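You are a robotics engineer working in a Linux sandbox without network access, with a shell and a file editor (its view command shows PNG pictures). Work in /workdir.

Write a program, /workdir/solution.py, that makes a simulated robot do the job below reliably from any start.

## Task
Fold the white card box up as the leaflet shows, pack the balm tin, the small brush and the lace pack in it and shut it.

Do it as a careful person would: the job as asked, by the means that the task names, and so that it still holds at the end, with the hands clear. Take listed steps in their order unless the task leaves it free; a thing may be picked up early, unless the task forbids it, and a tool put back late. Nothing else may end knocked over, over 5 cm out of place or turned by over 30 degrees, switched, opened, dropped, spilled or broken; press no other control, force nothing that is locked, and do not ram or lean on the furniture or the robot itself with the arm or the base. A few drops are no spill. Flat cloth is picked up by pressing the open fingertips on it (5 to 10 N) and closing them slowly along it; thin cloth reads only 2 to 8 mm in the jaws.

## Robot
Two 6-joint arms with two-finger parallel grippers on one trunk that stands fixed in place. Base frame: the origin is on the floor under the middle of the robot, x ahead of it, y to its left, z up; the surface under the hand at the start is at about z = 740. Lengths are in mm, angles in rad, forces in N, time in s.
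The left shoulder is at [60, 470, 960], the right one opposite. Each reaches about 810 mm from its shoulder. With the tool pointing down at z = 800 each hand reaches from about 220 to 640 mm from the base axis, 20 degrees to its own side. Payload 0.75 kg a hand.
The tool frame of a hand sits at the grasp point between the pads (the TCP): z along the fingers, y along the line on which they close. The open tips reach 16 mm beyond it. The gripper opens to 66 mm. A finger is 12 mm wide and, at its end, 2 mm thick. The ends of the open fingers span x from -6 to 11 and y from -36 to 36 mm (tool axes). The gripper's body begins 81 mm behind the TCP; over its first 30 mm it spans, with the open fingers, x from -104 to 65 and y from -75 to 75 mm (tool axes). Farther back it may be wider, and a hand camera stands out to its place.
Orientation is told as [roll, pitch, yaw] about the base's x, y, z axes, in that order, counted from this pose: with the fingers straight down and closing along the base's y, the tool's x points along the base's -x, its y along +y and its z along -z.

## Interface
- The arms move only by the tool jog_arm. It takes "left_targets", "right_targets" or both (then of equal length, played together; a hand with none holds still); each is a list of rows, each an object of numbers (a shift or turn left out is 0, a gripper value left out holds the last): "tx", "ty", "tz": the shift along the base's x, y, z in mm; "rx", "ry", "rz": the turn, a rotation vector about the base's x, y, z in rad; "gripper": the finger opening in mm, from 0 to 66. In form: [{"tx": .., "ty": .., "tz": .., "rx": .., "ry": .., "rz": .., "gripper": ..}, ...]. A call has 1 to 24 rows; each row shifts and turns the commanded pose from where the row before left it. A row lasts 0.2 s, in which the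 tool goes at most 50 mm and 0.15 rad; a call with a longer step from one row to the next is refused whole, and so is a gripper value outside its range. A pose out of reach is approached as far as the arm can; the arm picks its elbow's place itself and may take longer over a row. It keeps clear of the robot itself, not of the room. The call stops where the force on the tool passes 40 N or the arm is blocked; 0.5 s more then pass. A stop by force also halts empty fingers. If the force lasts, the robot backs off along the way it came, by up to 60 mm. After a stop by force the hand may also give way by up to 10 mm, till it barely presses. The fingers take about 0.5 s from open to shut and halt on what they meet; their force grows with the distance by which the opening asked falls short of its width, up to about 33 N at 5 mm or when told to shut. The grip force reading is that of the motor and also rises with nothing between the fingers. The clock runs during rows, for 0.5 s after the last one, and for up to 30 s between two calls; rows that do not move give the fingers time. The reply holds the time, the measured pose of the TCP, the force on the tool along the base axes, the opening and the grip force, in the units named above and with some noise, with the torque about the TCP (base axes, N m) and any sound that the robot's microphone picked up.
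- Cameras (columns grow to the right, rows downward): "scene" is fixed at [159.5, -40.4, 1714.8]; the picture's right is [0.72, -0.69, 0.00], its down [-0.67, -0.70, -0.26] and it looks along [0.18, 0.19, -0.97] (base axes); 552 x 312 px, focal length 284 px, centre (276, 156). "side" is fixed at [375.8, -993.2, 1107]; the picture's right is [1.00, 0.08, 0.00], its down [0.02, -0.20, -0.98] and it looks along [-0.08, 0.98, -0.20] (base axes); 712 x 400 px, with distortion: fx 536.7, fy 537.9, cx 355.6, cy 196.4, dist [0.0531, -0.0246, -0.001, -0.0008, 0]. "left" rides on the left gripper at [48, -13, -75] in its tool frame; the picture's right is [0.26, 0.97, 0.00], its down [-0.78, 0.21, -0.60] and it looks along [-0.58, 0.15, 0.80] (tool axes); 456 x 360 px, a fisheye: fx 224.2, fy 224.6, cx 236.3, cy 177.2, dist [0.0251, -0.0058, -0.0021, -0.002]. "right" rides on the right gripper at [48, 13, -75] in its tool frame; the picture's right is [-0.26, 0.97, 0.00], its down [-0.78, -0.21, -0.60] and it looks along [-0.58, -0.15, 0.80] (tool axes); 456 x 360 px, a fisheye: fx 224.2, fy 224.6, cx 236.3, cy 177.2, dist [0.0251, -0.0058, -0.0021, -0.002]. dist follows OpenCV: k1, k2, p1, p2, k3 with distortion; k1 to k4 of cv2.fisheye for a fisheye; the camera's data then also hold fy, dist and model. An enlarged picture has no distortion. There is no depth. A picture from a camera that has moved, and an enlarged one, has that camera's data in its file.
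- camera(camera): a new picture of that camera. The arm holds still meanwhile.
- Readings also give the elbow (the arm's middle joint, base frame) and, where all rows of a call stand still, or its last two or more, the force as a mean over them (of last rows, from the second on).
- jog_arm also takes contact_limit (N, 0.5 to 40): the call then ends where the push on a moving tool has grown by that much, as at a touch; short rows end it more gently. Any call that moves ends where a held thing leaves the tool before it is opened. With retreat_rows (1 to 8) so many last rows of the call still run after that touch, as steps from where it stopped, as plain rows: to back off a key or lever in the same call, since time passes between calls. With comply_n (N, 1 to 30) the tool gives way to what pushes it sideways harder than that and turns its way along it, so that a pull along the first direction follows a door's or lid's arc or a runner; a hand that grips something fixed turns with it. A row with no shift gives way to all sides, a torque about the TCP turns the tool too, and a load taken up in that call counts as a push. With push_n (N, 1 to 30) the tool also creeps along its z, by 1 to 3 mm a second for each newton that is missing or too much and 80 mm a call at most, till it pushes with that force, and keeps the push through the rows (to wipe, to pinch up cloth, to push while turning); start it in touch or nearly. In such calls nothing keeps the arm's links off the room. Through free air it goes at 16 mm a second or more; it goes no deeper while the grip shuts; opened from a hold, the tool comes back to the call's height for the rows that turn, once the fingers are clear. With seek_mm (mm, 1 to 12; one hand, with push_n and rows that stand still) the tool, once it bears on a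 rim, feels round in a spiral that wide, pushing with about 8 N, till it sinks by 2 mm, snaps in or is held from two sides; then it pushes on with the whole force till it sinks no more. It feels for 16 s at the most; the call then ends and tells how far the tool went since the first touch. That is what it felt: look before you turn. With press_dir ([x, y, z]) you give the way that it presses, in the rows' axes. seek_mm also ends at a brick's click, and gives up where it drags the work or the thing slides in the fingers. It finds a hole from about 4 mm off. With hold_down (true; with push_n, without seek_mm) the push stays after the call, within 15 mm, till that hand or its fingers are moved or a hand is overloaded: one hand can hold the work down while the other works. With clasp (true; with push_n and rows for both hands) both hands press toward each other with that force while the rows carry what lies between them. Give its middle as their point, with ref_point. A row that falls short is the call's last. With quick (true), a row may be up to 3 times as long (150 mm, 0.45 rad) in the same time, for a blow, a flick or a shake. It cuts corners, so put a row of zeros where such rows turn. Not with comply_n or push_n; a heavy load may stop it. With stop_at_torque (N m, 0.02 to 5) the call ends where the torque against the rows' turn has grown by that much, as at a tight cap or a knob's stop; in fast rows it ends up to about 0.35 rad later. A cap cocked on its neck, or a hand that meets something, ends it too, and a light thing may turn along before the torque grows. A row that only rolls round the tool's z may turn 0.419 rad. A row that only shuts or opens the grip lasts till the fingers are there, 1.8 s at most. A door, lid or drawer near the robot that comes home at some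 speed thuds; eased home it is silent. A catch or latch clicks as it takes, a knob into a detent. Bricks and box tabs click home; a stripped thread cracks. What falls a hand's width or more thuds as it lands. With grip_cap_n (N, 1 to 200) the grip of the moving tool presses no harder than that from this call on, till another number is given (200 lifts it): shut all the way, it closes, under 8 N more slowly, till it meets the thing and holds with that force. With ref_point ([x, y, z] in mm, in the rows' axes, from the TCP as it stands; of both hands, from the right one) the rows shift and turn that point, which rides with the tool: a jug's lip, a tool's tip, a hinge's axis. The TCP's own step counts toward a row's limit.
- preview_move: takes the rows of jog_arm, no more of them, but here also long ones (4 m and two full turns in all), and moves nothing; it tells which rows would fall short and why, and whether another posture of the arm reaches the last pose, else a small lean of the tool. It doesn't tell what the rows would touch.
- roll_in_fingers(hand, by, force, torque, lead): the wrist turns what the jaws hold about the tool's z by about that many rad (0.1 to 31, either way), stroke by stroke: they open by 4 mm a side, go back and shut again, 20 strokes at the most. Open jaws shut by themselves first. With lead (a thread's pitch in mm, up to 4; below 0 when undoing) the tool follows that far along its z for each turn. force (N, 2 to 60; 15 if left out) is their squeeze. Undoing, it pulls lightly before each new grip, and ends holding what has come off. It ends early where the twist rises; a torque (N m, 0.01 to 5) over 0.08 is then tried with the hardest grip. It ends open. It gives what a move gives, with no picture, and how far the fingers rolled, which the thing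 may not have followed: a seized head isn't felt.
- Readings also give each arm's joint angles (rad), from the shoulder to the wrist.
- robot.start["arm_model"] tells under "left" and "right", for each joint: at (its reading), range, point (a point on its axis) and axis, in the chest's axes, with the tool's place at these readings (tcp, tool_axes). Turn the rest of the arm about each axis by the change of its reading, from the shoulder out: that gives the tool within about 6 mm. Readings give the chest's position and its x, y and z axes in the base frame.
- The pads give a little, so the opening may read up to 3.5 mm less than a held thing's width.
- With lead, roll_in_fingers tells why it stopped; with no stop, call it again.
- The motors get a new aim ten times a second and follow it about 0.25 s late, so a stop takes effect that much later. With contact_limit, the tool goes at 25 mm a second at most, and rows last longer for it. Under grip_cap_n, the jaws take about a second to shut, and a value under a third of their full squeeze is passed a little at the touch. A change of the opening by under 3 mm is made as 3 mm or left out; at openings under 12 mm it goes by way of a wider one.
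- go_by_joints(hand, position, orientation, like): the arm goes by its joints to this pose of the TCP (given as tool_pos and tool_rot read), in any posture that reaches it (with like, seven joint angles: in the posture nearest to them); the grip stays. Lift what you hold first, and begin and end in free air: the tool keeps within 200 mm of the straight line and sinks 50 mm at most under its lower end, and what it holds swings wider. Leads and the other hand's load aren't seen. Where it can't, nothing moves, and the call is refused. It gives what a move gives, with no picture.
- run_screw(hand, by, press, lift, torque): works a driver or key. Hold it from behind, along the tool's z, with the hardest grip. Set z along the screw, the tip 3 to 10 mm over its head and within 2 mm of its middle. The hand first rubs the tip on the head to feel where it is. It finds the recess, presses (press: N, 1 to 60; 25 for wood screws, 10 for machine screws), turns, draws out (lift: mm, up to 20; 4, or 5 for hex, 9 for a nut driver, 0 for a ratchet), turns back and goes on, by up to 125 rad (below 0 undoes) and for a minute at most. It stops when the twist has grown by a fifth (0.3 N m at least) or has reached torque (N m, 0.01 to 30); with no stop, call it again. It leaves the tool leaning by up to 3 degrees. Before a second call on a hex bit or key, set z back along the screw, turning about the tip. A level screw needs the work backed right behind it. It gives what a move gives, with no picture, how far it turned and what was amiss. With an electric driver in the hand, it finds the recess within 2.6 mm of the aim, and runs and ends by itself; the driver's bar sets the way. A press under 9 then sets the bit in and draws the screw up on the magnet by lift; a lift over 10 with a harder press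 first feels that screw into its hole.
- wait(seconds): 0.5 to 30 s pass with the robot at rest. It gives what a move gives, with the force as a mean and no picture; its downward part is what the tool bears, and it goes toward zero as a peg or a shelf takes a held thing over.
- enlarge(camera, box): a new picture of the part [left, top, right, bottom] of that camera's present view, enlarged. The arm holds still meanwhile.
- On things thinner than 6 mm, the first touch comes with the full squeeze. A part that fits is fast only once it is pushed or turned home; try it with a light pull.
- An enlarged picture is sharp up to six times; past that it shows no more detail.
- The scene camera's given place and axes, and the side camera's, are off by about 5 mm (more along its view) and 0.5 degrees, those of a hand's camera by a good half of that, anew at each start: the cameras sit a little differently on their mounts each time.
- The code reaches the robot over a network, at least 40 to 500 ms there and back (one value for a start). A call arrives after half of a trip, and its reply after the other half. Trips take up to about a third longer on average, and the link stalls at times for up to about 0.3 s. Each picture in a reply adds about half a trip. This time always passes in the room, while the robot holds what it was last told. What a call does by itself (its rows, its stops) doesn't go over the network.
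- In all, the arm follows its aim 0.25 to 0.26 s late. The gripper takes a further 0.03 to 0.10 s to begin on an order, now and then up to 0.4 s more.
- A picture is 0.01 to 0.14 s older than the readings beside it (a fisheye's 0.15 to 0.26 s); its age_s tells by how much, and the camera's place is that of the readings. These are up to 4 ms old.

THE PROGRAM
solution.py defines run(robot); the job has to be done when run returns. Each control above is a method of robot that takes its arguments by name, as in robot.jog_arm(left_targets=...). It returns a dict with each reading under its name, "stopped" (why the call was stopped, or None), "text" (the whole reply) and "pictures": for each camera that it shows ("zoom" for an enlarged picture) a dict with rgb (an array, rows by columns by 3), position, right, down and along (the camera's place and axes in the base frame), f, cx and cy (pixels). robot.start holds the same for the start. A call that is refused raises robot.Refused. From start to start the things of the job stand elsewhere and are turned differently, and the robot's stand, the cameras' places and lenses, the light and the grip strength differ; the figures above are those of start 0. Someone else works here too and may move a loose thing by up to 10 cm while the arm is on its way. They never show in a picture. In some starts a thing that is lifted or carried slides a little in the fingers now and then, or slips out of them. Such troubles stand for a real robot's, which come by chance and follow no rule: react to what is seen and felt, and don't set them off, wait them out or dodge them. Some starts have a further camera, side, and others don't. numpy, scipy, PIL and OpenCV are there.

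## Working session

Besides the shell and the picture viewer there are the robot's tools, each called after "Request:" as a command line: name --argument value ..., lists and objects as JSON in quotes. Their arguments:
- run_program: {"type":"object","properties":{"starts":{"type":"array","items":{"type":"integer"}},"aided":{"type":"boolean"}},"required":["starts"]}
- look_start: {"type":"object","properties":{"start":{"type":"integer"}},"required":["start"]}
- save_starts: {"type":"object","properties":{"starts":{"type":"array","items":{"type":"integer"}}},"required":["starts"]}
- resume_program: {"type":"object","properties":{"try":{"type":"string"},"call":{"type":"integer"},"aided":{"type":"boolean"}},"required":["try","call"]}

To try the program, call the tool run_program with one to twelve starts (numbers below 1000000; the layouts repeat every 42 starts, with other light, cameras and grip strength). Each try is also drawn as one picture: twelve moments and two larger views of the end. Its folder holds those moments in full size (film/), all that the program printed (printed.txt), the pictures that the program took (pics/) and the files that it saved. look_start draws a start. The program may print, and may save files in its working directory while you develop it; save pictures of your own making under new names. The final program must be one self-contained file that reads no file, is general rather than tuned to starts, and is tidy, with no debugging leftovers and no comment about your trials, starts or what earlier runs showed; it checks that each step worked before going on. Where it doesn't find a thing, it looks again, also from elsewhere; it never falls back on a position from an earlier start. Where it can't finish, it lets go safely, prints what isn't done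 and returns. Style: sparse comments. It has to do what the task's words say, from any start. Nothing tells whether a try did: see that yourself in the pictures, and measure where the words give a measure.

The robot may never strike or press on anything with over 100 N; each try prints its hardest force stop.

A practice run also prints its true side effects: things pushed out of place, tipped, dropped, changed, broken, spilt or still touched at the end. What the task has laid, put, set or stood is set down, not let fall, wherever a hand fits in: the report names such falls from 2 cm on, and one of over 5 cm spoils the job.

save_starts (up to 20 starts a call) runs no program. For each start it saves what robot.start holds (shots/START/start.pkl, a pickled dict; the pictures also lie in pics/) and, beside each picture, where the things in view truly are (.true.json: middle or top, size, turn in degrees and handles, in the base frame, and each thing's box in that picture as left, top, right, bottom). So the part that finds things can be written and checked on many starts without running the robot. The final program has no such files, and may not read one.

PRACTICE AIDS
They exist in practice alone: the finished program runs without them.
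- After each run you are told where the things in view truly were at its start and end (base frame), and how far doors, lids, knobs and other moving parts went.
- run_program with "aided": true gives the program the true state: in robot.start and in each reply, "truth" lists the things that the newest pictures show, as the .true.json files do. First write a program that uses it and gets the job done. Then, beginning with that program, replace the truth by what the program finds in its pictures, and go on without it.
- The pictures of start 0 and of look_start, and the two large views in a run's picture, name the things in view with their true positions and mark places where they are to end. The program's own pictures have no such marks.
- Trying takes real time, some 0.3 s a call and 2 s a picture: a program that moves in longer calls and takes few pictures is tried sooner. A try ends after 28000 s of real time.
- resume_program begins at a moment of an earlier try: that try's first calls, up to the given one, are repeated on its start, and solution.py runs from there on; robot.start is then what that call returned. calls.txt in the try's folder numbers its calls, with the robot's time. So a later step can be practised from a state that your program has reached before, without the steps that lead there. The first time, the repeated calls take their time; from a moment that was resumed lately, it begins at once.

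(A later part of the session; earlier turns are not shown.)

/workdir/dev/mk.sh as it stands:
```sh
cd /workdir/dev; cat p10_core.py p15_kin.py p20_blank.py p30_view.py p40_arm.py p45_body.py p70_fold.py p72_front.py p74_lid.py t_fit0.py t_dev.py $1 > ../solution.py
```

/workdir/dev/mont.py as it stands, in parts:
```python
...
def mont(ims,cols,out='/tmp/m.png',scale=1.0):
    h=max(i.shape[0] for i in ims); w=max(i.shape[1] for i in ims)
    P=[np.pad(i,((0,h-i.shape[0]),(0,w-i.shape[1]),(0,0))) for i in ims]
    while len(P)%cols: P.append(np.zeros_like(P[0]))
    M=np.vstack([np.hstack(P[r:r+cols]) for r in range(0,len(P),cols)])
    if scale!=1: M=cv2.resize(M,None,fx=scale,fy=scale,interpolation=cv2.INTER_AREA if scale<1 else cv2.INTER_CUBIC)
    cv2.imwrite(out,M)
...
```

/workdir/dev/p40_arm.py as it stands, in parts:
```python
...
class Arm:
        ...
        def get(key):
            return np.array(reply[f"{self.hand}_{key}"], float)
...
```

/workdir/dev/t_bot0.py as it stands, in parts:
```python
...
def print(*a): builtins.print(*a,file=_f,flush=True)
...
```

```bash
cd /workdir/dev; cat p72_front.py p74_lid.py t_fit0.py t_dev.py lib.py
```

```text
def on_front(front, over, along):
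    """A point on the inner wall's outer face, in the front crease's frame."""
    return (on_panel(49, front) + on_panel(6.9, front + over / 2) + on_panel(along, front + over)
            + on_panel(HALF, front + over - 90))


class Front:
    def __init__(self, arm, helper, box):
        self.arm, self.helper, self.box = arm, helper, box
        self.flip = True

    def hand(self, at, lean, opening=0.0):
        K = self.box.pose @ frame(turn(EZ, 90), (-56, -71.5, 0))
        return flipped(stance(K, at, lean, 0, opening / 2), self.flip)

    def pin_floor(self):
        hold(self.helper, flipped(stance(self.box.pose, (-20, 25, HALF), 0, -28)), 50, 20)

    def follow(self, steps):
        """Steps of (place of the inner tip, lean, opening)."""
        self.arm.play([self.hand(*step) for step in steps], [step[2] for step in steps], grip_cap_n=30)

    def roll(self):
        arm, hand, A = self.arm, self.hand, self.box.angles
        first, bent = A["front"], A["top"] + A["inner"]
        depth = min(21.0, on_front(first, bent, 47.6)[2] - 3)

        def raising(a):
            over = bent + (max(bent, 50) - bent) * (a - first) / (88 - first)
            at = on_front(a, over, 47.6) + on_panel(-depth, max(90, a + over)) + 6 * np.cos(np.radians(a)) * EX
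            return at, -22, np.interp(a, (first + 10, 88), (0, 58)) if depth > 18 else 0
        at = raising(first)[0]
        arm.go(hand(at - 22 * EX + 8 * EZ, -22), 0, within=3)
        arm.go(hand(at - 11 * EX + 2 * EZ, -22), within=2, tries=2)
        arm.play([hand(at + 3 * EZ, -22)], step=5)
        trace("under", arm, "front")
        last = 88 if depth > 18 else 55
        for a, b in zip(*[np.linspace(first, last, 6)[k:] for k in (0, 1)]):
            self.follow([raising(x) for x in np.linspace(a, b, 4)[1:]])
            trace("raised", arm, "front")
        if depth <= 18:
            arm.play([hand(raising(x)[0] - 10 * EX, -22) for x in (40, 25)] + [hand((-125, 0, 70), -15)])
            return
        return True

    def tip(self):
        """The inner fingertip in the front crease's frame."""
        K = self.box.pose @ frame(turn(EZ, 90), (-56, -71.5, 0))
        return apply(inv(K) @ self.arm.pose, EY * self.arm.width / 2 * (-1 if self.flip else 1))

    def roll_over(self):
        arm = self.arm
        for over in range(62, 165, 10):
            at = on_front(88, over, np.interp(over, (60, 90), (28, 33)))
            lean = np.interp(over, (120, 160), (-22, 0))
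            opening = np.interp(over, (95, 120), (58, (at[0] + 3) / np.cos(np.radians(lean))))
            for _ in range(4):
                self.follow([(at, lean, opening)])
                trace("over %d" % over, arm, "front")
                if self.tip()[2] < at[2] + 4 or arm.force[2] > 28:
                    break
            if over == 122:
                self.helper.nudge(30 * EZ)
                self.helper.nudge(40 * EZ + 80 * self.box.pose[:3, 1])
        self.follow([((8.5, 0, 18), 0, 10)])
        trace("shut", arm, "front")
        arm.grip(0, 12)
        trace("squeezed", arm, "front")


def on_lid(back, lid, along, flap=None):
    """A point on the outer face of the lid (or, with its angle given, the flap), in the back crease's frame."""
    if flap is None:
        return on_panel(49.1, back) + on_panel(along, back + lid) + on_panel(HALF, back + lid - 90)
    return on_lid(back, lid, 133) + on_panel(along, back + lid + flap) + on_panel(HALF, back + lid + flap - 90) \
        - on_panel(HALF, back + lid - 90)


class Lid:
    def __init__(self, arm, helper, box):
        self.arm, self.helper, self.box = arm, helper, box
        self.flip = {}

    def hand(self, arm, at, lean, opening=0.0):
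        """At is where the fingertip nearest to the box's front goes; lean is toward the front."""
        K = self.box.pose @ frame(turn(EZ, -90), (0, 71.5, 0))
        if arm not in self.flip:
            self.flip[arm] = min((False, True), key=lambda f: arm.strain([flipped(stance(K, at, lean), f)]))
        return flipped(stance(K, at, lean, 0, opening / 2), self.flip[arm])

    def clamp(self):
        T = flipped(stance(self.box.pose @ frame(turn(EZ, 90), (-30, -68, 0)), (0, 0, 22)))
        self.helper.travel(frame(p=60 * EZ) @ T, 40)
        self.box.look(self.helper)
        T = flipped(stance(self.box.pose @ frame(turn(EZ, 90), (-30, -68, 0)), (0, 0, 22)))
        self.helper.go(frame(p=40 * EZ) @ T, within=3)
        self.helper.go(T, within=3)
        self.helper.grip(0, 25)

    def lift(self):
        arm, flap = self.arm, self.box.angles["flap"]

        def raising(a):
            over = flap + min(8, a)
            at = on_lid(a, a, 40.4, over) + on_panel(-18, max(70, 2 * a + over)) + 6 * np.cos(np.radians(2 * a)) * EX
            return self.hand(arm, at, np.interp(a, (10, 55), (-40, -20)))
        first = (self.box.angles["back"] + self.box.angles["lid"]) / 2
        out = self.box.pose[:3, 1]
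        arm.travel(frame(p=35 * out + 60 * EZ) @ raising(first), 0)
        arm.go(frame(p=22 * out + 3 * EZ) @ raising(first), within=3)
        arm.play([raising(first)], step=8)
        trace("under", arm)
        for a, b in zip(*[np.linspace(first, 55, 6)[k:] for k in (0, 1)]):
            arm.play([raising(x) for x in np.linspace(a, b, 5)[1:]])
            trace("raised", arm)
        arm.play([raising(x) for x in np.linspace(55, 20, 8)[1:]] + [frame(p=40 * out + 30 * EZ) @ raising(20)])

    def stand(self):
        arm, first, lid = self.arm, self.box.angles["back"], self.box.angles["lid"]

        def pushing(a):
            return self.hand(arm, on_panel(42, a) + on_panel(6, a - 90), np.interp(a + lid, (55, 85), (-50, -30)))
        out = self.box.pose[:3, 1]
        arm.go(frame(p=110 * out + 90 * EZ) @ pushing(first), within=8)
        arm.go(frame(p=25 * out + 10 * EZ) @ pushing(first), within=3)
        for a, b in zip(*[np.linspace(first, 88, 4)[k:] for k in (0, 1)]):
            arm.play([pushing(x) for x in np.linspace(a, b, 5)[1:]])
            trace("stood", arm)
        arm.play([pushing(x) for x in np.linspace(88, 45, 6)[1:]] + [frame(p=50 * out + 50 * EZ) @ pushing(45)])

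    def shut(self):
        arm, helper, A = self.arm, self.helper, self.box.angles
        out = self.box.pose[:3, 1]

        def stop(x, z):
            return self.hand(helper, (x, 0, z), 50)
        helper.travel(stop(175, 70), 0)
        self.box.look(helper)
        helper.go(stop(160, 38), within=3)
        helper.go(stop(146, 36), within=2)

        def pushing(back, lid):
            return self.hand(arm, on_lid(back, lid, 50), np.interp(back + lid, (80, 130), (-45, -35)), 62)
        path = [(np.interp(k, (0, 6), (A["back"], 90)), np.interp(k, (0, 6, 9), (A["lid"], 42, 66))) for k in range(10)]
        arm.travel(frame(p=60 * out + 60 * EZ) @ pushing(*path[0]), 62)
        arm.go(frame(p=15 * out) @ pushing(*path[0]), within=3)
        for k in range(10):
            arm.play([pushing(*path[k])], step=8)
            trace("pushed", arm)
        mark("down")
        self.box.sync()
        flap = self.box.angles["flap"]
        helper.play([stop(165, 45), stop(175, 110)])
        helper.go(stop(*on_lid(90, 66, 26, flap - 20)[::2]), within=3)
        for a in np.linspace(flap, 106, 5):
            helper.play([stop(*on_lid(90, 66, 26, a)[::2])], step=5)
            trace("tucked", helper)
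        for lid in (70, 74, 77):
            helper.play([stop(*on_lid(90, lid, 26, 104)[::2])], step=5)
            arm.play([pushing(90, lid)], step=5)
            trace("entered", helper)
        helper.play([stop(160, 65), stop(160, 110)])
        trace("let go", helper)
        helper.go(stop(115, 85), within=4)
        arm.nudge(25 * out + 50 * EZ)
        trace("left off", helper)
        helper.press(15)
        trace("pressed down", helper)
        helper.nudge(60 * EZ)


def features(view):
    f = cv2.GaussianBlur(view.rgb.astype(np.float32), (0, 0), 0.6)
    grey = f.mean(-1)
    warm = (f[..., 0] - f[..., 2]) / (grey + 6)
    level = np.percentile(grey, 85)
    dark = cv2.morphologyEx((grey < 0.42 * level).astype(np.uint8), cv2.MORPH_OPEN, np.ones((7, 7), np.uint8))
    dark = cv2.dilate(dark, np.ones((5, 5), np.uint8))
    return np.dstack([warm, np.log(grey + 10), dark.astype(np.float32)])

def visible_edges(view, cam_in_box, angles):
    F = panel_frames(angles)
    eye = cam_in_box[:3,3]
    M = np.array([F[n] for n in NAMES])[EDGE_PANEL]
    P = np.einsum('nij,nj->ni', M[:, :3, :3], EDGE_AT) + M[:, :3, 3]
    N = np.einsum('nij,nj->ni', M[:, :3, :3], EDGE_OUT)
    up = M[:, :3, 2]
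    facing = ((eye - P) * up).sum(1)
    P = P + up * (HALF * np.sign(facing))[:, None]
    hits = first_hit(F, eye, P - 1.0 * N)
    hits[EDGE_PANEL, np.arange(len(P))] = np.inf
    dist=np.linalg.norm(eye-P,axis=1)
    keep = (hits.min(0) > 1 - 1.0/dist) & (abs(facing)/dist>0.15) & (EDGE_NEXT==255)
    behind = first_hit(F, eye, P + 4.5 * N)
    behind[EDGE_PANEL, np.arange(len(P))] = np.inf
    return P[keep], N[keep], np.cross(up,N)[keep], EDGE_PANEL[keep], np.isfinite(behind.min(0))[keep], F, keep

def fit_view(view, box, angles, free=(), pivot=None, sig=(8,8,8,.06,.06,.06), sched=(24,16,10,6,4,3,3), draw=None):
    """box: box->world; returns corrected camera pose"""
    feat = features(view); angles=dict(angles); a0=dict(angles)
    cam = view.pose.copy(); pivot = cam[:3,3] if pivot is None else pivot
    x = np.zeros(6+len(free)); S=np.array(list(sig)+[25]*len(free),float)
    for L in sched:
        cam = frame(p=x[:3]) @ about(rot(x[3:6]), pivot) @ view.pose
        for k,n in enumerate(free): angles[n]=a0.get(n,0)+x[6+k]
        P,N,T,pan,oncard,F,keep = visible_edges(view, inv(box)@cam, angles)
        C = inv(cam)@box; Pc=apply(C,P)
        uv = view.pixel(Pc)
        J = np.stack([(view.pixel(Pc+0.01*e)-uv)/0.01 for e in np.eye(3)],-1)
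        t = np.einsum('nij,nj->ni',J,T@C[:3,:3].T); o=np.einsum('nij,nj->ni',J,N@C[:3,:3].T)
        n = np.stack([t[:,1],-t[:,0]],1); n/=np.linalg.norm(n,axis=1)[:,None]+1e-9; n*=np.sign((n*o).sum(1))[:,None]
        ok = view.inside(uv,4)&(Pc[:,2]>10)
        if L>6: ok&=~oncard
        ks=np.arange(-L-2,L+2.01,0.5)
        tt=np.stack([-n[:,1],n[:,0]],1)
        prof=sum(sample(feat,uv[:,None]+ks[None,:,None]*n[:,None]+d*tt[:,None]) for d in (-1.5,0,1.5))/3
        d=prof[:,6:]-prof[:,:-6]; kk=ks[3:-3]
        score=np.where(oncard[:,None],0,np.maximum(d[...,0],0))+0.7*np.maximum(-d[...,1],0)
        bad=(prof[:,6:,2]+prof[:,:-6,2])>0.1
        score=np.where(bad,0,score)
        w=score*np.exp(-0.5*(kk/(0.8*L))**2)
        j=w.argmax(1); r=np.arange(len(j))
        for _ in range(3):
            j=np.clip(j,1,len(kk)-2); j=j+(score[r,j+1]>score[r,j])*1-(score[r,j-1]>np.maximum(score[r,j],score[r,j+1]))*1
        j=np.clip(j,1,len(kk)-2); a,b,c=score[r,j-1],score[r,j],score[r,j+1]
        off=kk[j]+0.5*np.clip(0.5*(a-c)/np.minimum(a-2*b+c,-1e-6),-1,1)
        ok&=(b>0.15)&(a>0)&(c>0)
        g=np.einsum('ni,nij->nj',n,J)@cam[:3,:3].T
        Pw=apply(box,P)
        A=[-g, -np.cross(Pw-pivot-x[:3],g)]
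        for nm in free:
            Fw=box@F[nm]; ax=Fw[:3,:3]@vec(*PANELS[nm][2],0); p=apply(Fw,vec(*PANELS[nm][1],0))
            A.append((np.isin(pan,carried_by(nm))*(np.cross(ax,Pw-p)*g).sum(1)*np.pi/180)[:,None])
        A=np.hstack(A)[ok]; y=off[ok]; dx=np.zeros_like(x)
        for it in range(6):
            e=y-A@dx; s=max(0.6,L/(2+1.5*it)); W=1/(1+(e/s)**2)**2/ (s*s*4)
            H=A.T@(A*W[:,None])+np.diag(S**-2.0)
            dx=np.linalg.solve(H,A.T@(W*y)-x/S**2)
        x=x+dx
    cam = frame(p=x[:3]) @ about(rot(x[3:6]), pivot) @ view.pose
    for k,nm in enumerate(free): angles[nm]=a0.get(nm,0)+x[6+k]
    e=y-A@dx
    if draw is not None:
        im=cv2.resize(view.rgb[:,:,::-1],None,fx=2,fy=2,interpolation=cv2.INTER_CUBIC)
        for p,k in zip(uv,ok):
            if abs(p).max()<2000: cv2.circle(im,tuple(np.round((p*2+.5)).astype(int)),1,(0,0,255) if k else (255,0,0),-1)
        draw.append(im)
    return cam,angles,dict(n=len(e),inl=int((abs(e)<1).sum()),rms=float(np.sqrt(np.mean(e[abs(e)<2]**2))),cov=np.linalg.inv(H),idx=np.where(keep)[0][ok],e=e,scale=(n*o).sum(1)[ok])
import pickle, builtins, atexit, os
np.set_printoptions(precision=1, suppress=True, linewidth=200)
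LOG=[]; TRUE={'ang':{n:0.0 for n in NAMES[1:]},'things':{}}; DEV={}
_f=open('out.txt','w')
def say(*a): builtins.print(*a,file=_f,flush=True)
def save(): pickle.dump(LOG,open('log.pkl','wb'))
atexit.register(save)
SHORT={'white card box '+k:v for k,v in {'back wall':'back','lid':'lid','lid flap':'flap','front wall':'front','wall top':'top','inner wall':'inner','left side':'sideL','right side':'sideR','left front ear':'fearL','right front ear':'fearR','left back ear':'bearL','right back ear':'bearR','left lid wing':'wingL','right lid wing':'wingR'}.items()}
class Spy:
    def __init__(s,robot,start,base=0):
        s.r=robot; s.start=robot.start; s.Refused=robot.Refused; DEV.update(spy=s,base=base); s.take('start',{},robot.start)
        DEV['pics']=pickle.load(open(f'/workdir/shots/{start}/start.pkl','rb'))['pictures'] if start is not None else robot.start['pictures']
    def take(s,name,k,rep):
        for t in rep.get('truth') or []:
            TRUE['things'][t['name']]=t
            if t['name'] in SHORT: TRUE['ang'][SHORT[t['name']]]=t['now']
            if t['name']=='white card box': TRUE['pose']=frame(turn(EZ,t['yaw']),[*t['centre'][:2],741.5]); TRUE['tb']=(*t['centre'],t['yaw'],t['tilt'])
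        LOG.append((name,dict({x:y for x,y in rep.items() if x!='text'},kw=k,pictures=rep.get('pictures',{}),true=dict(pose=TRUE.get('pose'),ang=dict(TRUE['ang']),tb=TRUE.get('tb')))))
        if rep.get('text') and any(w in rep['text'] for w in ('click','sound','thud')): say(f'#{len(LOG)-1} TEXT',[l for l in rep['text'].split('\n') if any(w in l for w in ('click','sound','thud'))])
        if rep.get('stopped'): say(f'#{len(LOG)-1} STOP',rep['stopped'][:90])
        return rep
    def __getattr__(s,name): return lambda **k: s.take(name,k,getattr(s.r,name)(**k))
def watch(P,half=55,c='side'):
    v=View(DEV['pics'][c]); u=v.project(np.array(P)); a=v.w/v.h
    x=np.clip(u[0]-half*a,0,v.w-2*half*a); y=np.clip(u[1]-half,0,v.h-2*half)
    return DEV['spy'].enlarge(camera=c,box=[int(t) for t in (x,y,x+2*half*a,y+2*half)])
def trace(tag,arm,name=None):
    if tag in DEV.get('mute',()) or DEV.get('quiet'): return
    watch(arm.pose[:3,3],DEV.get('half',55),DEV.get('cam','side')); B=TRUE['pose']
    if name in CREASES: B=B@frame(turn(EZ,CREASES[name][1]),(*CREASES[name][0],0))
    T=inv(B)@arm.pose; A=TRUE['ang']; last=DEV.get('last',{})
    ch=' '.join(f'{k}={v:.0f}' for k,v in A.items() if abs(v-last.get(k,0))>1.5 or k==name); DEV['last']={k:(v if abs(v-last.get(k,0))>1.5 else last.get(k,0)) for k,v in A.items()}
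    say(f'#{len(LOG)-1}',tag,T[:3,3],'w%.1f g%.0f Fz%.0f'%(arm.width,arm.squeeze,arm.force[2]),'|',ch,'|',*['%.0f'%x for x in TRUE['tb']])
class TrueBox:
    def __init__(s): watch([450,250,760],100); s.sync()
    def sync(s): s.pose=TRUE['pose'].copy(); s.angles=dict(TRUE['ang'])
    def look(s,arm,name=None):
        watch(apply(s.pose,[0,50,20]),80); rep=DEV['spy'].camera(camera=arm.hand); s.sync()
        v=View(rep['pictures'][arm.hand]); T=arm.read
        v0=v.pose.copy(); v.pose=arm.pose@frame(p=-TIP*EZ)@inv(T)@v0
        cam,a,q=fit_view(v,s.pose,s.angles,(),pivot=T[:3,3]); v.pose=v0
        Tt=cam@inv(v.pose)@T@frame(p=TIP*EZ-DEV.get('mount',{}).get(arm.hand,vec(0,0,0))); arm.twist=T[:3,:3].T@Tt[:3,:3]; arm.shift=Tt[:3,3]-apply(T,TIP*EZ)
        if name: say(f'#{len(LOG)-1} call {DEV["base"]+len(LOG)-1} look',name,' '.join(f'{k}={v:.0f}' for k,v in s.angles.items() if abs(v)>2),*['%.0f'%x for x in TRUE['tb']],'fit',q['n'],q['inl'],arm.shift,np.degrees(log_rot(arm.twist)))
def begin(robot,start,base=0):
    r=Spy(robot,start,base); L,R=Arm(r,'left'),Arm(r,'right'); box=TrueBox()
    for a in (L,R): a.twist=rot(np.radians(TW.get((start,a.hand),[0,0,0])))
    return r,L,R,box
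TW={(2,'left'):[0.4,0.4,-4.4],(2,'right'):[1.2,-1.6,-0.8],(9,'left'):[-0.6,1.3,4.2]}
def mark(tag): say('MARK',tag,'call',DEV['base']+len(LOG)-1)
import re
for f in re.search(r'cat (.*) t_dev.py',open('/workdir/dev/mk.sh').read()).group(1).split(): exec(open('/workdir/dev/'+f).read())
np.set_printoptions(precision=1, suppress=True, linewidth=200)
class FakeArm(Arm):
    def __init__(s,hand): s.hand=hand; s.shift,s.twist=np.zeros(3),np.eye(3)
FL,FR=FakeArm('left'),FakeArm('right')
```

```bash
cd /workdir/dev; cat d9.py d10.py d11.py d5.py d_lay.py show.py pl.py e31.py e33.py; ls ../runs/040_start2 ../shots/2 ../shots/2/pics; cat ../shots/2/pics/*scene*.true.json | head -c 2500
```

```text
exec(open('lib.py').read())
import pickle
from mont import mont
from scipy.optimize import least_squares
def lines(g,w):
    xf,xn,sf,t,sx,sy,dy,fy=g; out=[]; w=w+2*dy
    for s in (-1,1):
        far,near,outer=vec(xf,s*w/2,0),vec(xn,s*w/2,0),vec(xn,s*(w/2+t),0)
        out+=[(far+vec(-sf,s*fy,-1)*2,far+vec(-sf,s*fy,-1)*50,20,s),(near+0.15*(far-near),near+0.85*(far-near),6,s),(outer+vec(sx,s*sy,-1)*22,outer+vec(sx,s*sy,-1)*2,12,s)]
    return out
def points(g,w):
    P,Q,S=[],[],[]
    for a,b,n,s in lines(g,w):
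        k=np.linspace(0,1,n)[:,None]; P.append(a+k*(b-a)); Q.append(P[-1]+0.1*unit(b-a)); S+=[s]*n
    return np.vstack(P),np.vstack(Q),np.array(S)
def proj(v,C,x,g,w):
    M=inv(frame(rot(x[3:]),x[:3])@C); P,Q,S=points(g,w); u=v.pixel(apply(M,P)); t=v.pixel(apply(M,Q))-u; t/=np.linalg.norm(t,axis=1)[:,None]
    return u,np.c_[t[:,1],-t[:,0]]*-S[:,None]
def find(im,u,n,L):
    ks=np.arange(-L-1,L+1.01,0.25); p=sample(im,u[:,None]+ks[None,:,None]*n[:,None]); d=p[:,8:]-p[:,:-8]; kk=ks[4:-4]
    j=(d*np.exp(-0.5*(kk/L)**2)/(p[:,:-8]+10)**0.7).argmax(1); r=np.arange(len(j))
    near=abs(kk[None]-kk[j][:,None])<1.6; wgt=np.maximum(d,0)**3*near+1e-9
    off=(wgt*kk).sum(1)/wgt.sum(1)
    return u+off[:,None]*n,(d[r,j]>12)
data=[]
for s in range(40):
  for h in ('left','right'):
    st=pickle.load(open(f'/workdir/shots/{s}/start.pkl','rb')); v=View(st['pictures'][h])
    T=frame(Rotation.from_euler('xyz',st[h+'_tool_rot']).as_matrix()@DOWN,st[h+'_tool_pos'])@frame(p=16*EZ)
    data.append(dict(s=s,h=h,v=v,C=inv(T)@v.pose,im=cv2.GaussianBlur(v.rgb.astype(np.float32).mean(-1),(0,0),0.6),x=np.zeros(6)))
g=vec(-1.5,8.3,0.164,1.6,0.273,0.205,0,0); S=vec(3,3,3,.025,.025,.025)
def res(d,x,g,sc):
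    u,n=proj(d['v'],d['C'],x,g,66); e=((d['e']-u)*n).sum(1)*d['ok']
    return np.r_[np.sign(e)*np.sqrt(np.log1p((e/sc)**2))*1.0,x/S*d.get('pw',1)]
for it,L in enumerate((14,10,6,4,3,3,2,2,2,2)):
    for d in data:
        u,n=proj(d['v'],d['C'],d['x'],g,66); d['e'],d['ok']=find(d['im'],u,n,L)
        d['x']=least_squares(lambda x:res(d,x,g,max(0.3,L/5)),d['x'],x_scale=S,max_nfev=15).x
    for _ in range(2):
      H=np.zeros((8,8)); b=np.zeros(8); Js=[]
      for d in data:
        z=np.r_[d['x'],g]; f=lambda z:res(d,z[:6],z[6:],max(0.3,L/5)); r=f(z); J=np.stack([(f(z+1e-5*e)-r)/1e-5 for e in np.eye(14)],1)
        A=J.T@J; B=J.T@r; K=A[6:,:6]@inv(A[:6,:6]); H+=A[6:,6:]-K@A[:6,6:]; b+=B[6:]-K@B[:6]; Js.append((A,B))
      dg=-np.linalg.solve(H+np.diag([.01,.01,1,1,10,10,.1,10]),b); g=g+dg
      for d,(A,B) in zip(data,Js): d['x']=d['x']-np.linalg.solve(A[:6,:6],B[:6]+A[:6,6:]@dg)
    print(L,g.round(3).tolist())
ims=[]
for d in data:
    u,n=proj(d['v'],d['C'],d['x'],g,66); e=((d['e']-u)*n).sum(1); d['q']=(abs(e)<0.5)&d['ok']
    if d['h']=='left' and d['s'] in (0,4,9,12,17,18,2): print(d['s'],d['x'][:3],np.degrees(d['x'][3:]).round(2).tolist(),d['q'].mean().round(2),np.median(abs(e)).round(2))
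    if d['s'] in (0,12):
        im=cv2.resize(d['v'].rgb[:,:,::-1],None,fx=2,fy=2,interpolation=cv2.INTER_CUBIC)
        for p,k in zip(u,d['q']): cv2.circle(im,tuple(np.round(p*2+.5).astype(int)),1,(0,255,0) if k else (0,0,255),-1)
        ims.append(im[200:620,100:800])
for h in ('left','right'):
    X=np.array([d['x'] for d in data if d['h']==h and d['q'].mean()>0.7]); X[:,3:]*=57.3; print(h,len(X),X.mean(0),X.std(0))
mont(ims,2,scale=0.8)
exec(open('lib.py').read())
import pickle,os
from scipy.optimize import least_squares
def tool(r): return frame(Rotation.from_euler('xyz',r['left_tool_rot']).as_matrix()@DOWN,r['left_tool_pos'])
for s in (12,17,9):
    if not os.path.exists(f'/tmp/sys{s}.pkl'):
        L=pickle.load(open(f'/workdir/runs/045_start{s}/log.pkl','rb')); D=[]
        for i,(n,r) in enumerate(L):
            if n!='camera': continue
            p=L[i-1][1]; v=View(r['pictures']['left']); B=r['true']['pose']; T=tool(p)
            cam,a,q=fit_view(v,B,{},(),pivot=T[:3,3],sig=(12,12,12,.08,.08,.08),sched=(40,30,24,16,10,6,4,3,3))
            qs=[np.array(L[j][1]['left_joint angles'])[[0,1,3,4,5,6]] for j in range(i) if 'left_joint angles' in L[j][1]]
            D.append(dict(T=T,given=v.pose,cam=cam,q=qs[-1],hist=qs,n=q['n'],inl=q['inl'],cov=q['cov'],B=B))
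        pickle.dump(D,open(f'/tmp/sys{s}.pkl','wb'))
    D=[d for d in pickle.load(open(f'/tmp/sys{s}.pkl','rb')) if d['inl']>0.88*d['n'] and d['n']>150]
    def grav(q):
        T,ax,pt=chain('left',q); out=[]
        for c,upto in ((apply(T,vec(0,0,-130)),6),((pt[2]+pt[4])/2,3)):
            out.append([ax[i]@np.cross(c-pt[i],-EZ)/1000*(i<upto) for i in range(6)])
        out.append([ax[i]@np.cross(T[:3,0],-EZ)*0.02 for i in range(6)])
        return np.array(out)
    for d in D:
        b=np.zeros(6); pos=d['hist'][0].copy()
        for q in d['hist'][1:]: b=np.clip(b+(q-pos)/0.01,-1,1); pos=q
        d['b']=b; d['g']=grav(d['q'])
    def res(x,mode,raw=False):
        out=[]
        for d in D:
            dq=x[:6]*0.01
            if 'g' in mode: dq=dq+0.01*x[15:21]*d['g'][0]+0.01*x[21:27]*d['g'][1]
            if 's' in mode: dq=dq+0.01*x[27:33]*np.tanh(30*(d['g'][0]+d['g'][1]))
            if 'b' in mode: dq=dq+0.01*x[33:39]*d['b']
            Tt=chain('left',d['q']+dq)[0]@inv(chain('left',d['q'])[0])@d['T']
            cam=Tt@frame(rot(x[9:12]*.01),x[6:9])@inv(d['T'])@d['given']
            B=frame(turn(EZ,x[14]),(*(d['B'][:2,3]+x[12:14]),741.5))@frame(d['B'][:3,:3])
            meas=B@inv(d['B'])@d['cam']; E=meas@inv(cam); tip=apply(Tt,16*EZ)
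            out.append(np.r_[apply(E,tip)-tip,np.degrees(log_rot(E[:3,:3]))])
        out=np.array(out)
        if raw: return out
        return np.r_[(out/[.5,.5,.5,.15,.15,.15]).ravel(),x/np.r_[[6]*6,3,3,3,.4,.4,.4,.3,.3,.3,[10]*24]]
    print('start',s,len(D),'raw',res(np.zeros(39),'',1).std(0),'chain vs read',np.array([gap(chain('left',d['q'])[0],d['T']) for d in D]).max(0))
    for mode in ('','g','s','b','gsb'):
        x=least_squares(res,np.zeros(39),args=(mode,),loss='soft_l1',f_scale=2).x
        print(' ',mode,'rms',res(x,mode,1).std(0).round(2).tolist(),'dq',x[:6]*.573,'mount',x[6:9],*[(k,(x[a:a+6]*.573).round(1).tolist()) for k,a in (('g',15),('g',21),('s',27),('b',33)) if k in mode])
import pickle,glob,cv2,numpy as np
from mont import mont
ims=[]
for run,pick in (('032',(2,5)),('035',(3,8)),('040',(1,)),('041',(5,9,-2)),('042',(-2,))):
    L=pickle.load(open(glob.glob(f'/workdir/runs/{run}*')[0]+'/log.pkl','rb')); C=[r for n,r in L if n=='camera']
    for k in pick:
        p=list(C[k]['pictures'].values())[0]; ims.append(np.ascontiguousarray(p['rgb'][:,:,::-1]))
mont(ims,3)
exec(open('lib.py').read())
import pickle,sys
from mont import mont
ims=[]
for s in range(int(sys.argv[1]),int(sys.argv[2])):
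    v=View(pickle.load(open(f'/workdir/shots/{s}/start.pkl','rb'))['pictures']['scene'])
    ys,xs=np.meshgrid(np.arange(760,-560,-4.0),np.arange(860,80,-4.0))
    im=sample(v.rgb,v.project(np.stack([xs,ys,0*xs+740],-1)))[:,:,::-1].copy()
    im=np.clip(im*(220/np.percentile(im,98)),0,255).astype(np.uint8)
    for x in (200,300,400,500,600,700): cv2.line(im,(0,(860-x)//4),(6,(860-x)//4),(0,0,255)); cv2.line(im,(323,(860-x)//4),(330,(860-x)//4),(0,0,255))
    for y in range(-400,700,200): cv2.line(im,((760-y)//4,0),((760-y)//4,6+6*(y==0)),(0,0,255))
    cv2.putText(im,str(s),(10,24),0,.6,(0,255,255),2); ims.append(im)
mont(ims,4)
exec(open('p10_core.py').read()+open('p20_blank.py').read())
import json,glob
from mont import mont
def truth(s):
    T={}
    for f in glob.glob(f'/workdir/shots/{s}/pics/*.true.json'):
        for t in json.load(open(f))['things']: T[t['name']]=t
    return T
if __name__=='__main__':
  ims=[]
  for s in range(40):
    T=truth(s); im=np.full((150,250,3),255,np.uint8); px=lambda P:np.round(np.c_[(680-P[:,1])/4,(750-P[:,0])/4]).astype(np.int32)
    t=T['white card box']; B=frame(turn(EZ,t['yaw']),t['centre'])
    for n in NAMES: cv2.polylines(im,[px(apply(B,[(*p,0) for p in PANELS[n][3]]))],True,(90,90,90),1)
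    for n,c in (('balm tin',(0,150,0)),('small brush',(0,80,160)),('lace pack',(255,0,0))):
        if n in T:
            t=T[n]; a,b=np.array(t['size'][:2])/2
            cv2.fillPoly(im,[px(apply(frame(turn(EZ,t['yaw']),t['centre']),[(a,b,0),(-a,b,0),(-a,-b,0),(a,-b,0)]))],c)
    for n,t in T.items():
        if 'leaflet' in n: 
            cv2.circle(im,tuple(px(np.array([t['centre']]))[0]),4,(0,0,255),-1)
    cv2.ellipse(im,tuple(px(np.array([[60,-470]]))[0]),(186,186),0,0,360,(200,0,200),1)
    cv2.ellipse(im,tuple(px(np.array([[60,470]]))[0]),(150,150),0,0,360,(0,200,200),1)
    cv2.line(im,(0,142),(250,142),(0,0,0),1); cv2.rectangle(im,(0,0),(249,149),(200,200,200)); cv2.putText(im,str(s),(2,12),0,.45,(0,0,0),1); ims.append(im)
  mont(ims,6); print([n for n in T])
import sys,pickle,cv2,numpy as np,glob
from mont import mont
run=sorted(glob.glob('/workdir/runs/*'))[-1] if sys.argv[1]=='.' else glob.glob('/workdir/runs/'+sys.argv[1]+'*')[0]
L=pickle.load(open(run+'/log.pkl','rb')); ims=[]
for i in sys.argv[4:]:
    for p in L[int(i)][1]['pictures'].values():
        im=np.ascontiguousarray(p['rgb'][:,:,::-1]); im=np.clip(im*(200/np.percentile(im,97)),0,255).astype(np.uint8); cv2.putText(im,'#'+i,(3,22),0,0.8,(0,255,255),2); ims.append(im)
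mont(ims,int(sys.argv[2]),scale=float(sys.argv[3]))
exec(open('p10_core.py').read())
import sys,pickle,glob
run=sorted(glob.glob('/workdir/runs/*'))[-1] if sys.argv[1]=='.' else glob.glob('/workdir/runs/'+sys.argv[1]+'*')[0]
L=pickle.load(open(run+'/log.pkl','rb')); h=sys.argv[2]
f=lambda v,p=0:' '.join(f'{x:.{p}f}' for x in v)
for i in range(int(sys.argv[3]),int(sys.argv[4])+1):
    n,r=L[i]
    if h+'_tool_pos' not in r: continue
    T=frame(Rotation.from_euler('xyz',r[h+'_tool_rot']).as_matrix()@DOWN,r[h+'_tool_pos']); w=r[h+'_width']; B=inv(r['true']['pose']) if r['true']['pose'] is not None else np.eye(4)
    rows=r['kw'].get(h+'_targets',[]); s=[sum(x.get(k,0) for x in rows) for k in ('tx','ty','tz')]
    print(i,'cmd',f(s,1),'| tips',f(apply(B@T,[0,w/2,16]),1),'/',f(apply(B@T,[0,-w/2,16]),1),'| w%.1f g%.0f'%(w,r[h+'_grasp_force']),'F',f(r[h+'_ft_force']),'|',f(r['true']['tb'] or []),(r['stopped'] or '')[:60])
def st(): A=TRUE['ang']; say('   ',*['%s %.1f'%(k,A[k]) for k in ('front','top','inner','sideL','sideR','fearL','fearR')])
def run(robot):
    r,L,R,box=begin(robot,2,1028)
    DEV['mute']=['raised']; DEV['half']=45
    L.nudge(60*EZ); box.look(L)
    F=Front(R,L,box); F.pin_floor()
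    R.travel(F.hand((-113,0,60),-15),0); box.look(R,'R'); mark('pinned')
    for k in range(3):
        if F.roll(): break
        box.look(R,'R')
    mark('raised')
    F.roll_over(); st(); box.sync()
    def hand(at): return box.pose@frame(turn(EY,10)@turn(EX,-20)@turn(EZ,90)@DOWN,at)
    say(clearance(apply(R.pose,gripper(9)),apply(hand((80,-66,54)),gripper(0))))
    L.go(hand((85,60,110)),0,4); L.go(hand((82,-40,85)),0,4); trace('near',L)
    L.go(hand((79,-66,63)),0,2); trace('above',L); mark('above')
    for f in (8,14,20,26,32):
        L.press(f,20); trace('press',L); st()
    L.nudge(vec(10,30,30))
    R.grip(30); trace('let go',R,'front'); st()
    R.grip(50); R.nudge(70*EZ); box.look(R,'R')
def run(robot):
    r,L,R,box=begin(robot,2,1583)
    DEV['mute']=['pressed','tilted']
    box.look(L,'L'); P=frame(turn(EZ,-3),(360,95,741.5))
    drag(L,box,frame(turn(EZ,-3),(385,105,741.5)),15,6)
    F=Folder(L,box)
    for name,goal,want in (('wingR',165,87),):
        flip,pitch=F.plan_hand(name,36); say(flip,pitch)
        for k in range(9):
            F.hover(name,flip)
            if F.angle(name)>want: break
            F.pinch(name,flip,pitch,goal)
        mark(name)
    drag(L,box,P,12,6); mark('placed')
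    DEV['half']=75
    D=Lid(L,R,box); L.travel(flipped(stance(box.pose,(0,250,130)),True),0)
    D.clamp(); trace('clamped',R); mark('clamped')
    D.lift(); box.look(L,'lifted')
    D.stand(); box.look(L,'stood')
    R.grip(40); R.nudge(60*EZ); mark('stood')
    D.shut(); box.look(R,'shut')
../runs/040_start2:
calls.txt
film
film.png
log.pkl
out.txt
pics
printed.txt
solution.py

../shots/2:
pics
start.pkl

../shots/2/pics:
000_left.json
000_left.png
000_left.true.json
000_right.json
000_right.png
000_right.true.json
000_scene.json
000_scene.png
000_scene.true.json
000_side.json
000_side.png
000_side.true.json
{"time_s": 0.0, "things": [{"name": "white card box", "centre": [346.0, 146.0, 741.0], "size": [183.0, 143.0, 3.0], "yaw": -12.0, "tilt": 0, "foot_top_z": [740.0, 743.0], "box": [211, 127, 287, 205]}, {"name": "balm tin", "centre": [515.0, -39.0, 750.0], "size": [52.0, 52.0, 20.0], "yaw": 98.0, "tilt": 0, "foot_top_z": [740.0, 760.0], "box": [318, 105, 338, 125]}, {"name": "white card box inside", "top": [346.0, 147.0, 743.0], "size": [156.0, 106.0], "yaw": -12.0}, {"name": "small brush", "centre": [373.0, -131.0, 750.0], "size": [100.0, 32.0, 20.0], "yaw": 59.0, "tilt": 0, "foot_top_z": [740.0, 760.0], "box": [336, 156, 370, 188]}, {"name": "lace pack", "centre": [507.0, -147.0, 749.0], "size": [85.0, 36.0, 19.0], "yaw": -116.0, "tilt": 0, "foot_top_z": [740.0, 759.0], "box": [349, 110, 384, 139]}, {"name": "white card box right side", "centre": [459.0, 121.0, 741.0], "moves": "turns", "axis": [-0.22, -0.98, 0.0], "pivot": [435.0, 126.0, 741.0], "now": 0.0, "shut_open": [90.0, 0.0], "box": [247, 111, 293, 142]}, {"name": "white card box back wall", "centre": [367.0, 240.0, 741.0], "moves": "turns", "axis": [0.98, -0.22, 0.0], "pivot": [361.0, 216.0, 741.0], "now":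 -0.0, "shut_open": [90.0, 0.0], "box": [194, 125, 237, 184]}, {"name": "white card box right back ear", "centre": [480.0, 214.0, 741.0], "handles": [[480.0, 235.0, 741.0]], "moves": "turns", "axis": [0.98, -0.22, 0.0], "pivot": [475.0, 187.0, 741.0], "now": 0.0, "shut_open": [90.0, 0.0]}, {"name": "white card box front wall", "centre": [325.0, 52.0, 741.0], "moves": "turns", "axis": [-0.98, 0.22, 0.0], "pivot": [331.0, 76.0, 741.0], "now": -0.0, "shut_open": [90.0, 0.0], "box": [261, 143, 304, 213]}, {"name": "white card box right front ear", "centre": [438.0, 25.0, 741.0], "handles": [[429.0, 4.0, 741.0]], "moves": "turns", "axis": [-0.98, 0.22, 0.0], "pivot": [445.0, 54.0, 741.0], "now": -0.0, "shut_open": [90.0, 0.0], "box": [287, 127, 312, 150]}, {"name": "white card box wall top", "centre": [319.0, 24.0, 741.0], "moves": "turns", "axis": [-0.98, 0.22, 0.0], "pivot": [320.0, 28.0, 741.0], "now": -0.0, "shut_open": [90.0, 0.0], "box": [278, 151, 306, 212]}, {"name": "white card box left side", "centre": [233.0, 171.0, 741.0], "moves": "turns", "axis": [0.22, 0.98, 0.0], "pivot": [257.0, 165.0, 741.0], "now": 0.0, "shut_open": [90.0, 0.0], "box": [204, 185, 259, 222]}, {"name": "white card box left back ear", "centre": [253.0, 264.0, 741.0], "handles": [[268.0, 283.0, 741.0]], "moves": "turns"
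```

```bash
cd /workdir/dev; python3 - <<'E'
import pickle,glob,cv2,numpy as np
from mont import mont
ims=[]
for run in ('032','035','040','041','042'):
    L=pickle.load(open(glob.glob(f'/workdir/runs/{run}*')[0]+'/log.pkl','rb')); C=[r for n,r in L if n=='camera']
    print(run,len(C))
    for k in sorted(set([len(C)//2,len(C)-1])):
        p=list(C[k]['pictures'].values())[0]; ims.append(np.ascontiguousarray(p['rgb'][:,:,::-1]))
mont(ims[:9],3)
E
cat mont.py; python3 -c "
import json
for t in json.load(open('/workdir/shots/2/pics/000_scene.true.json'))['things']: print(t['name'],t.get('centre'),t.get('size'))"; df -h /workdir | tail -1; du -sh /workdir/runs
```

```text
032 3
035 16
040 4
041 21
042 21
import sys,cv2,numpy as np,glob
def mont(ims,cols,out='/tmp/m.png',scale=1.0):
    h=max(i.shape[0] for i in ims); w=max(i.shape[1] for i in ims)
    P=[np.pad(i,((0,h-i.shape[0]),(0,w-i.shape[1]),(0,0))) for i in ims]
    while len(P)%cols: P.append(np.zeros_like(P[0]))
    M=np.vstack([np.hstack(P[r:r+cols]) for r in range(0,len(P),cols)])
    if scale!=1: M=cv2.resize(M,None,fx=scale,fy=scale,interpolation=cv2.INTER_AREA if scale<1 else cv2.INTER_CUBIC)
    cv2.imwrite(out,M)
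if __name__=='__main__':
    cols=int(sys.argv[1]); sc=float(sys.argv[2]); ims=[]
    for f in sys.argv[3:]:
        i=cv2.imread(f); cv2.putText(i,f.split('/')[-1][:-4],(3,14),0,0.5,(0,255,255),1); ims.append(i)
    mont(ims,cols,scale=sc)
white card box [346.0, 146.0, 741.0] [183.0, 143.0, 3.0]
balm tin [515.0, -39.0, 750.0] [52.0, 52.0, 20.0]
white card box inside None [156.0, 106.0]
small brush [373.0, -131.0, 750.0] [100.0, 32.0, 20.0]
lace pack [507.0, -147.0, 749.0] [85.0, 36.0, 19.0]
white card box right side [459.0, 121.0, 741.0] None
white card box back wall [367.0, 240.0, 741.0] None
white card box right back ear [480.0, 214.0, 741.0] None
white card box front wall [325.0, 52.0, 741.0] None
white card box right front ear [438.0, 25.0, 741.0] None
white card box wall top [319.0, 24.0, 741.0] None
white card box left side [233.0, 171.0, 741.0] None
white card box left back ear [253.0, 264.0, 741.0] None
white card box lid [386.0, 329.0, 741.0] None
white card box inner wall [313.0, -2.0, 741.0] None
white card box right lid wing [490.0, 309.0, 741.0] None
/dev/vda        252G  3.6G   78G   5% /
2.1G	/workdir/runs
```

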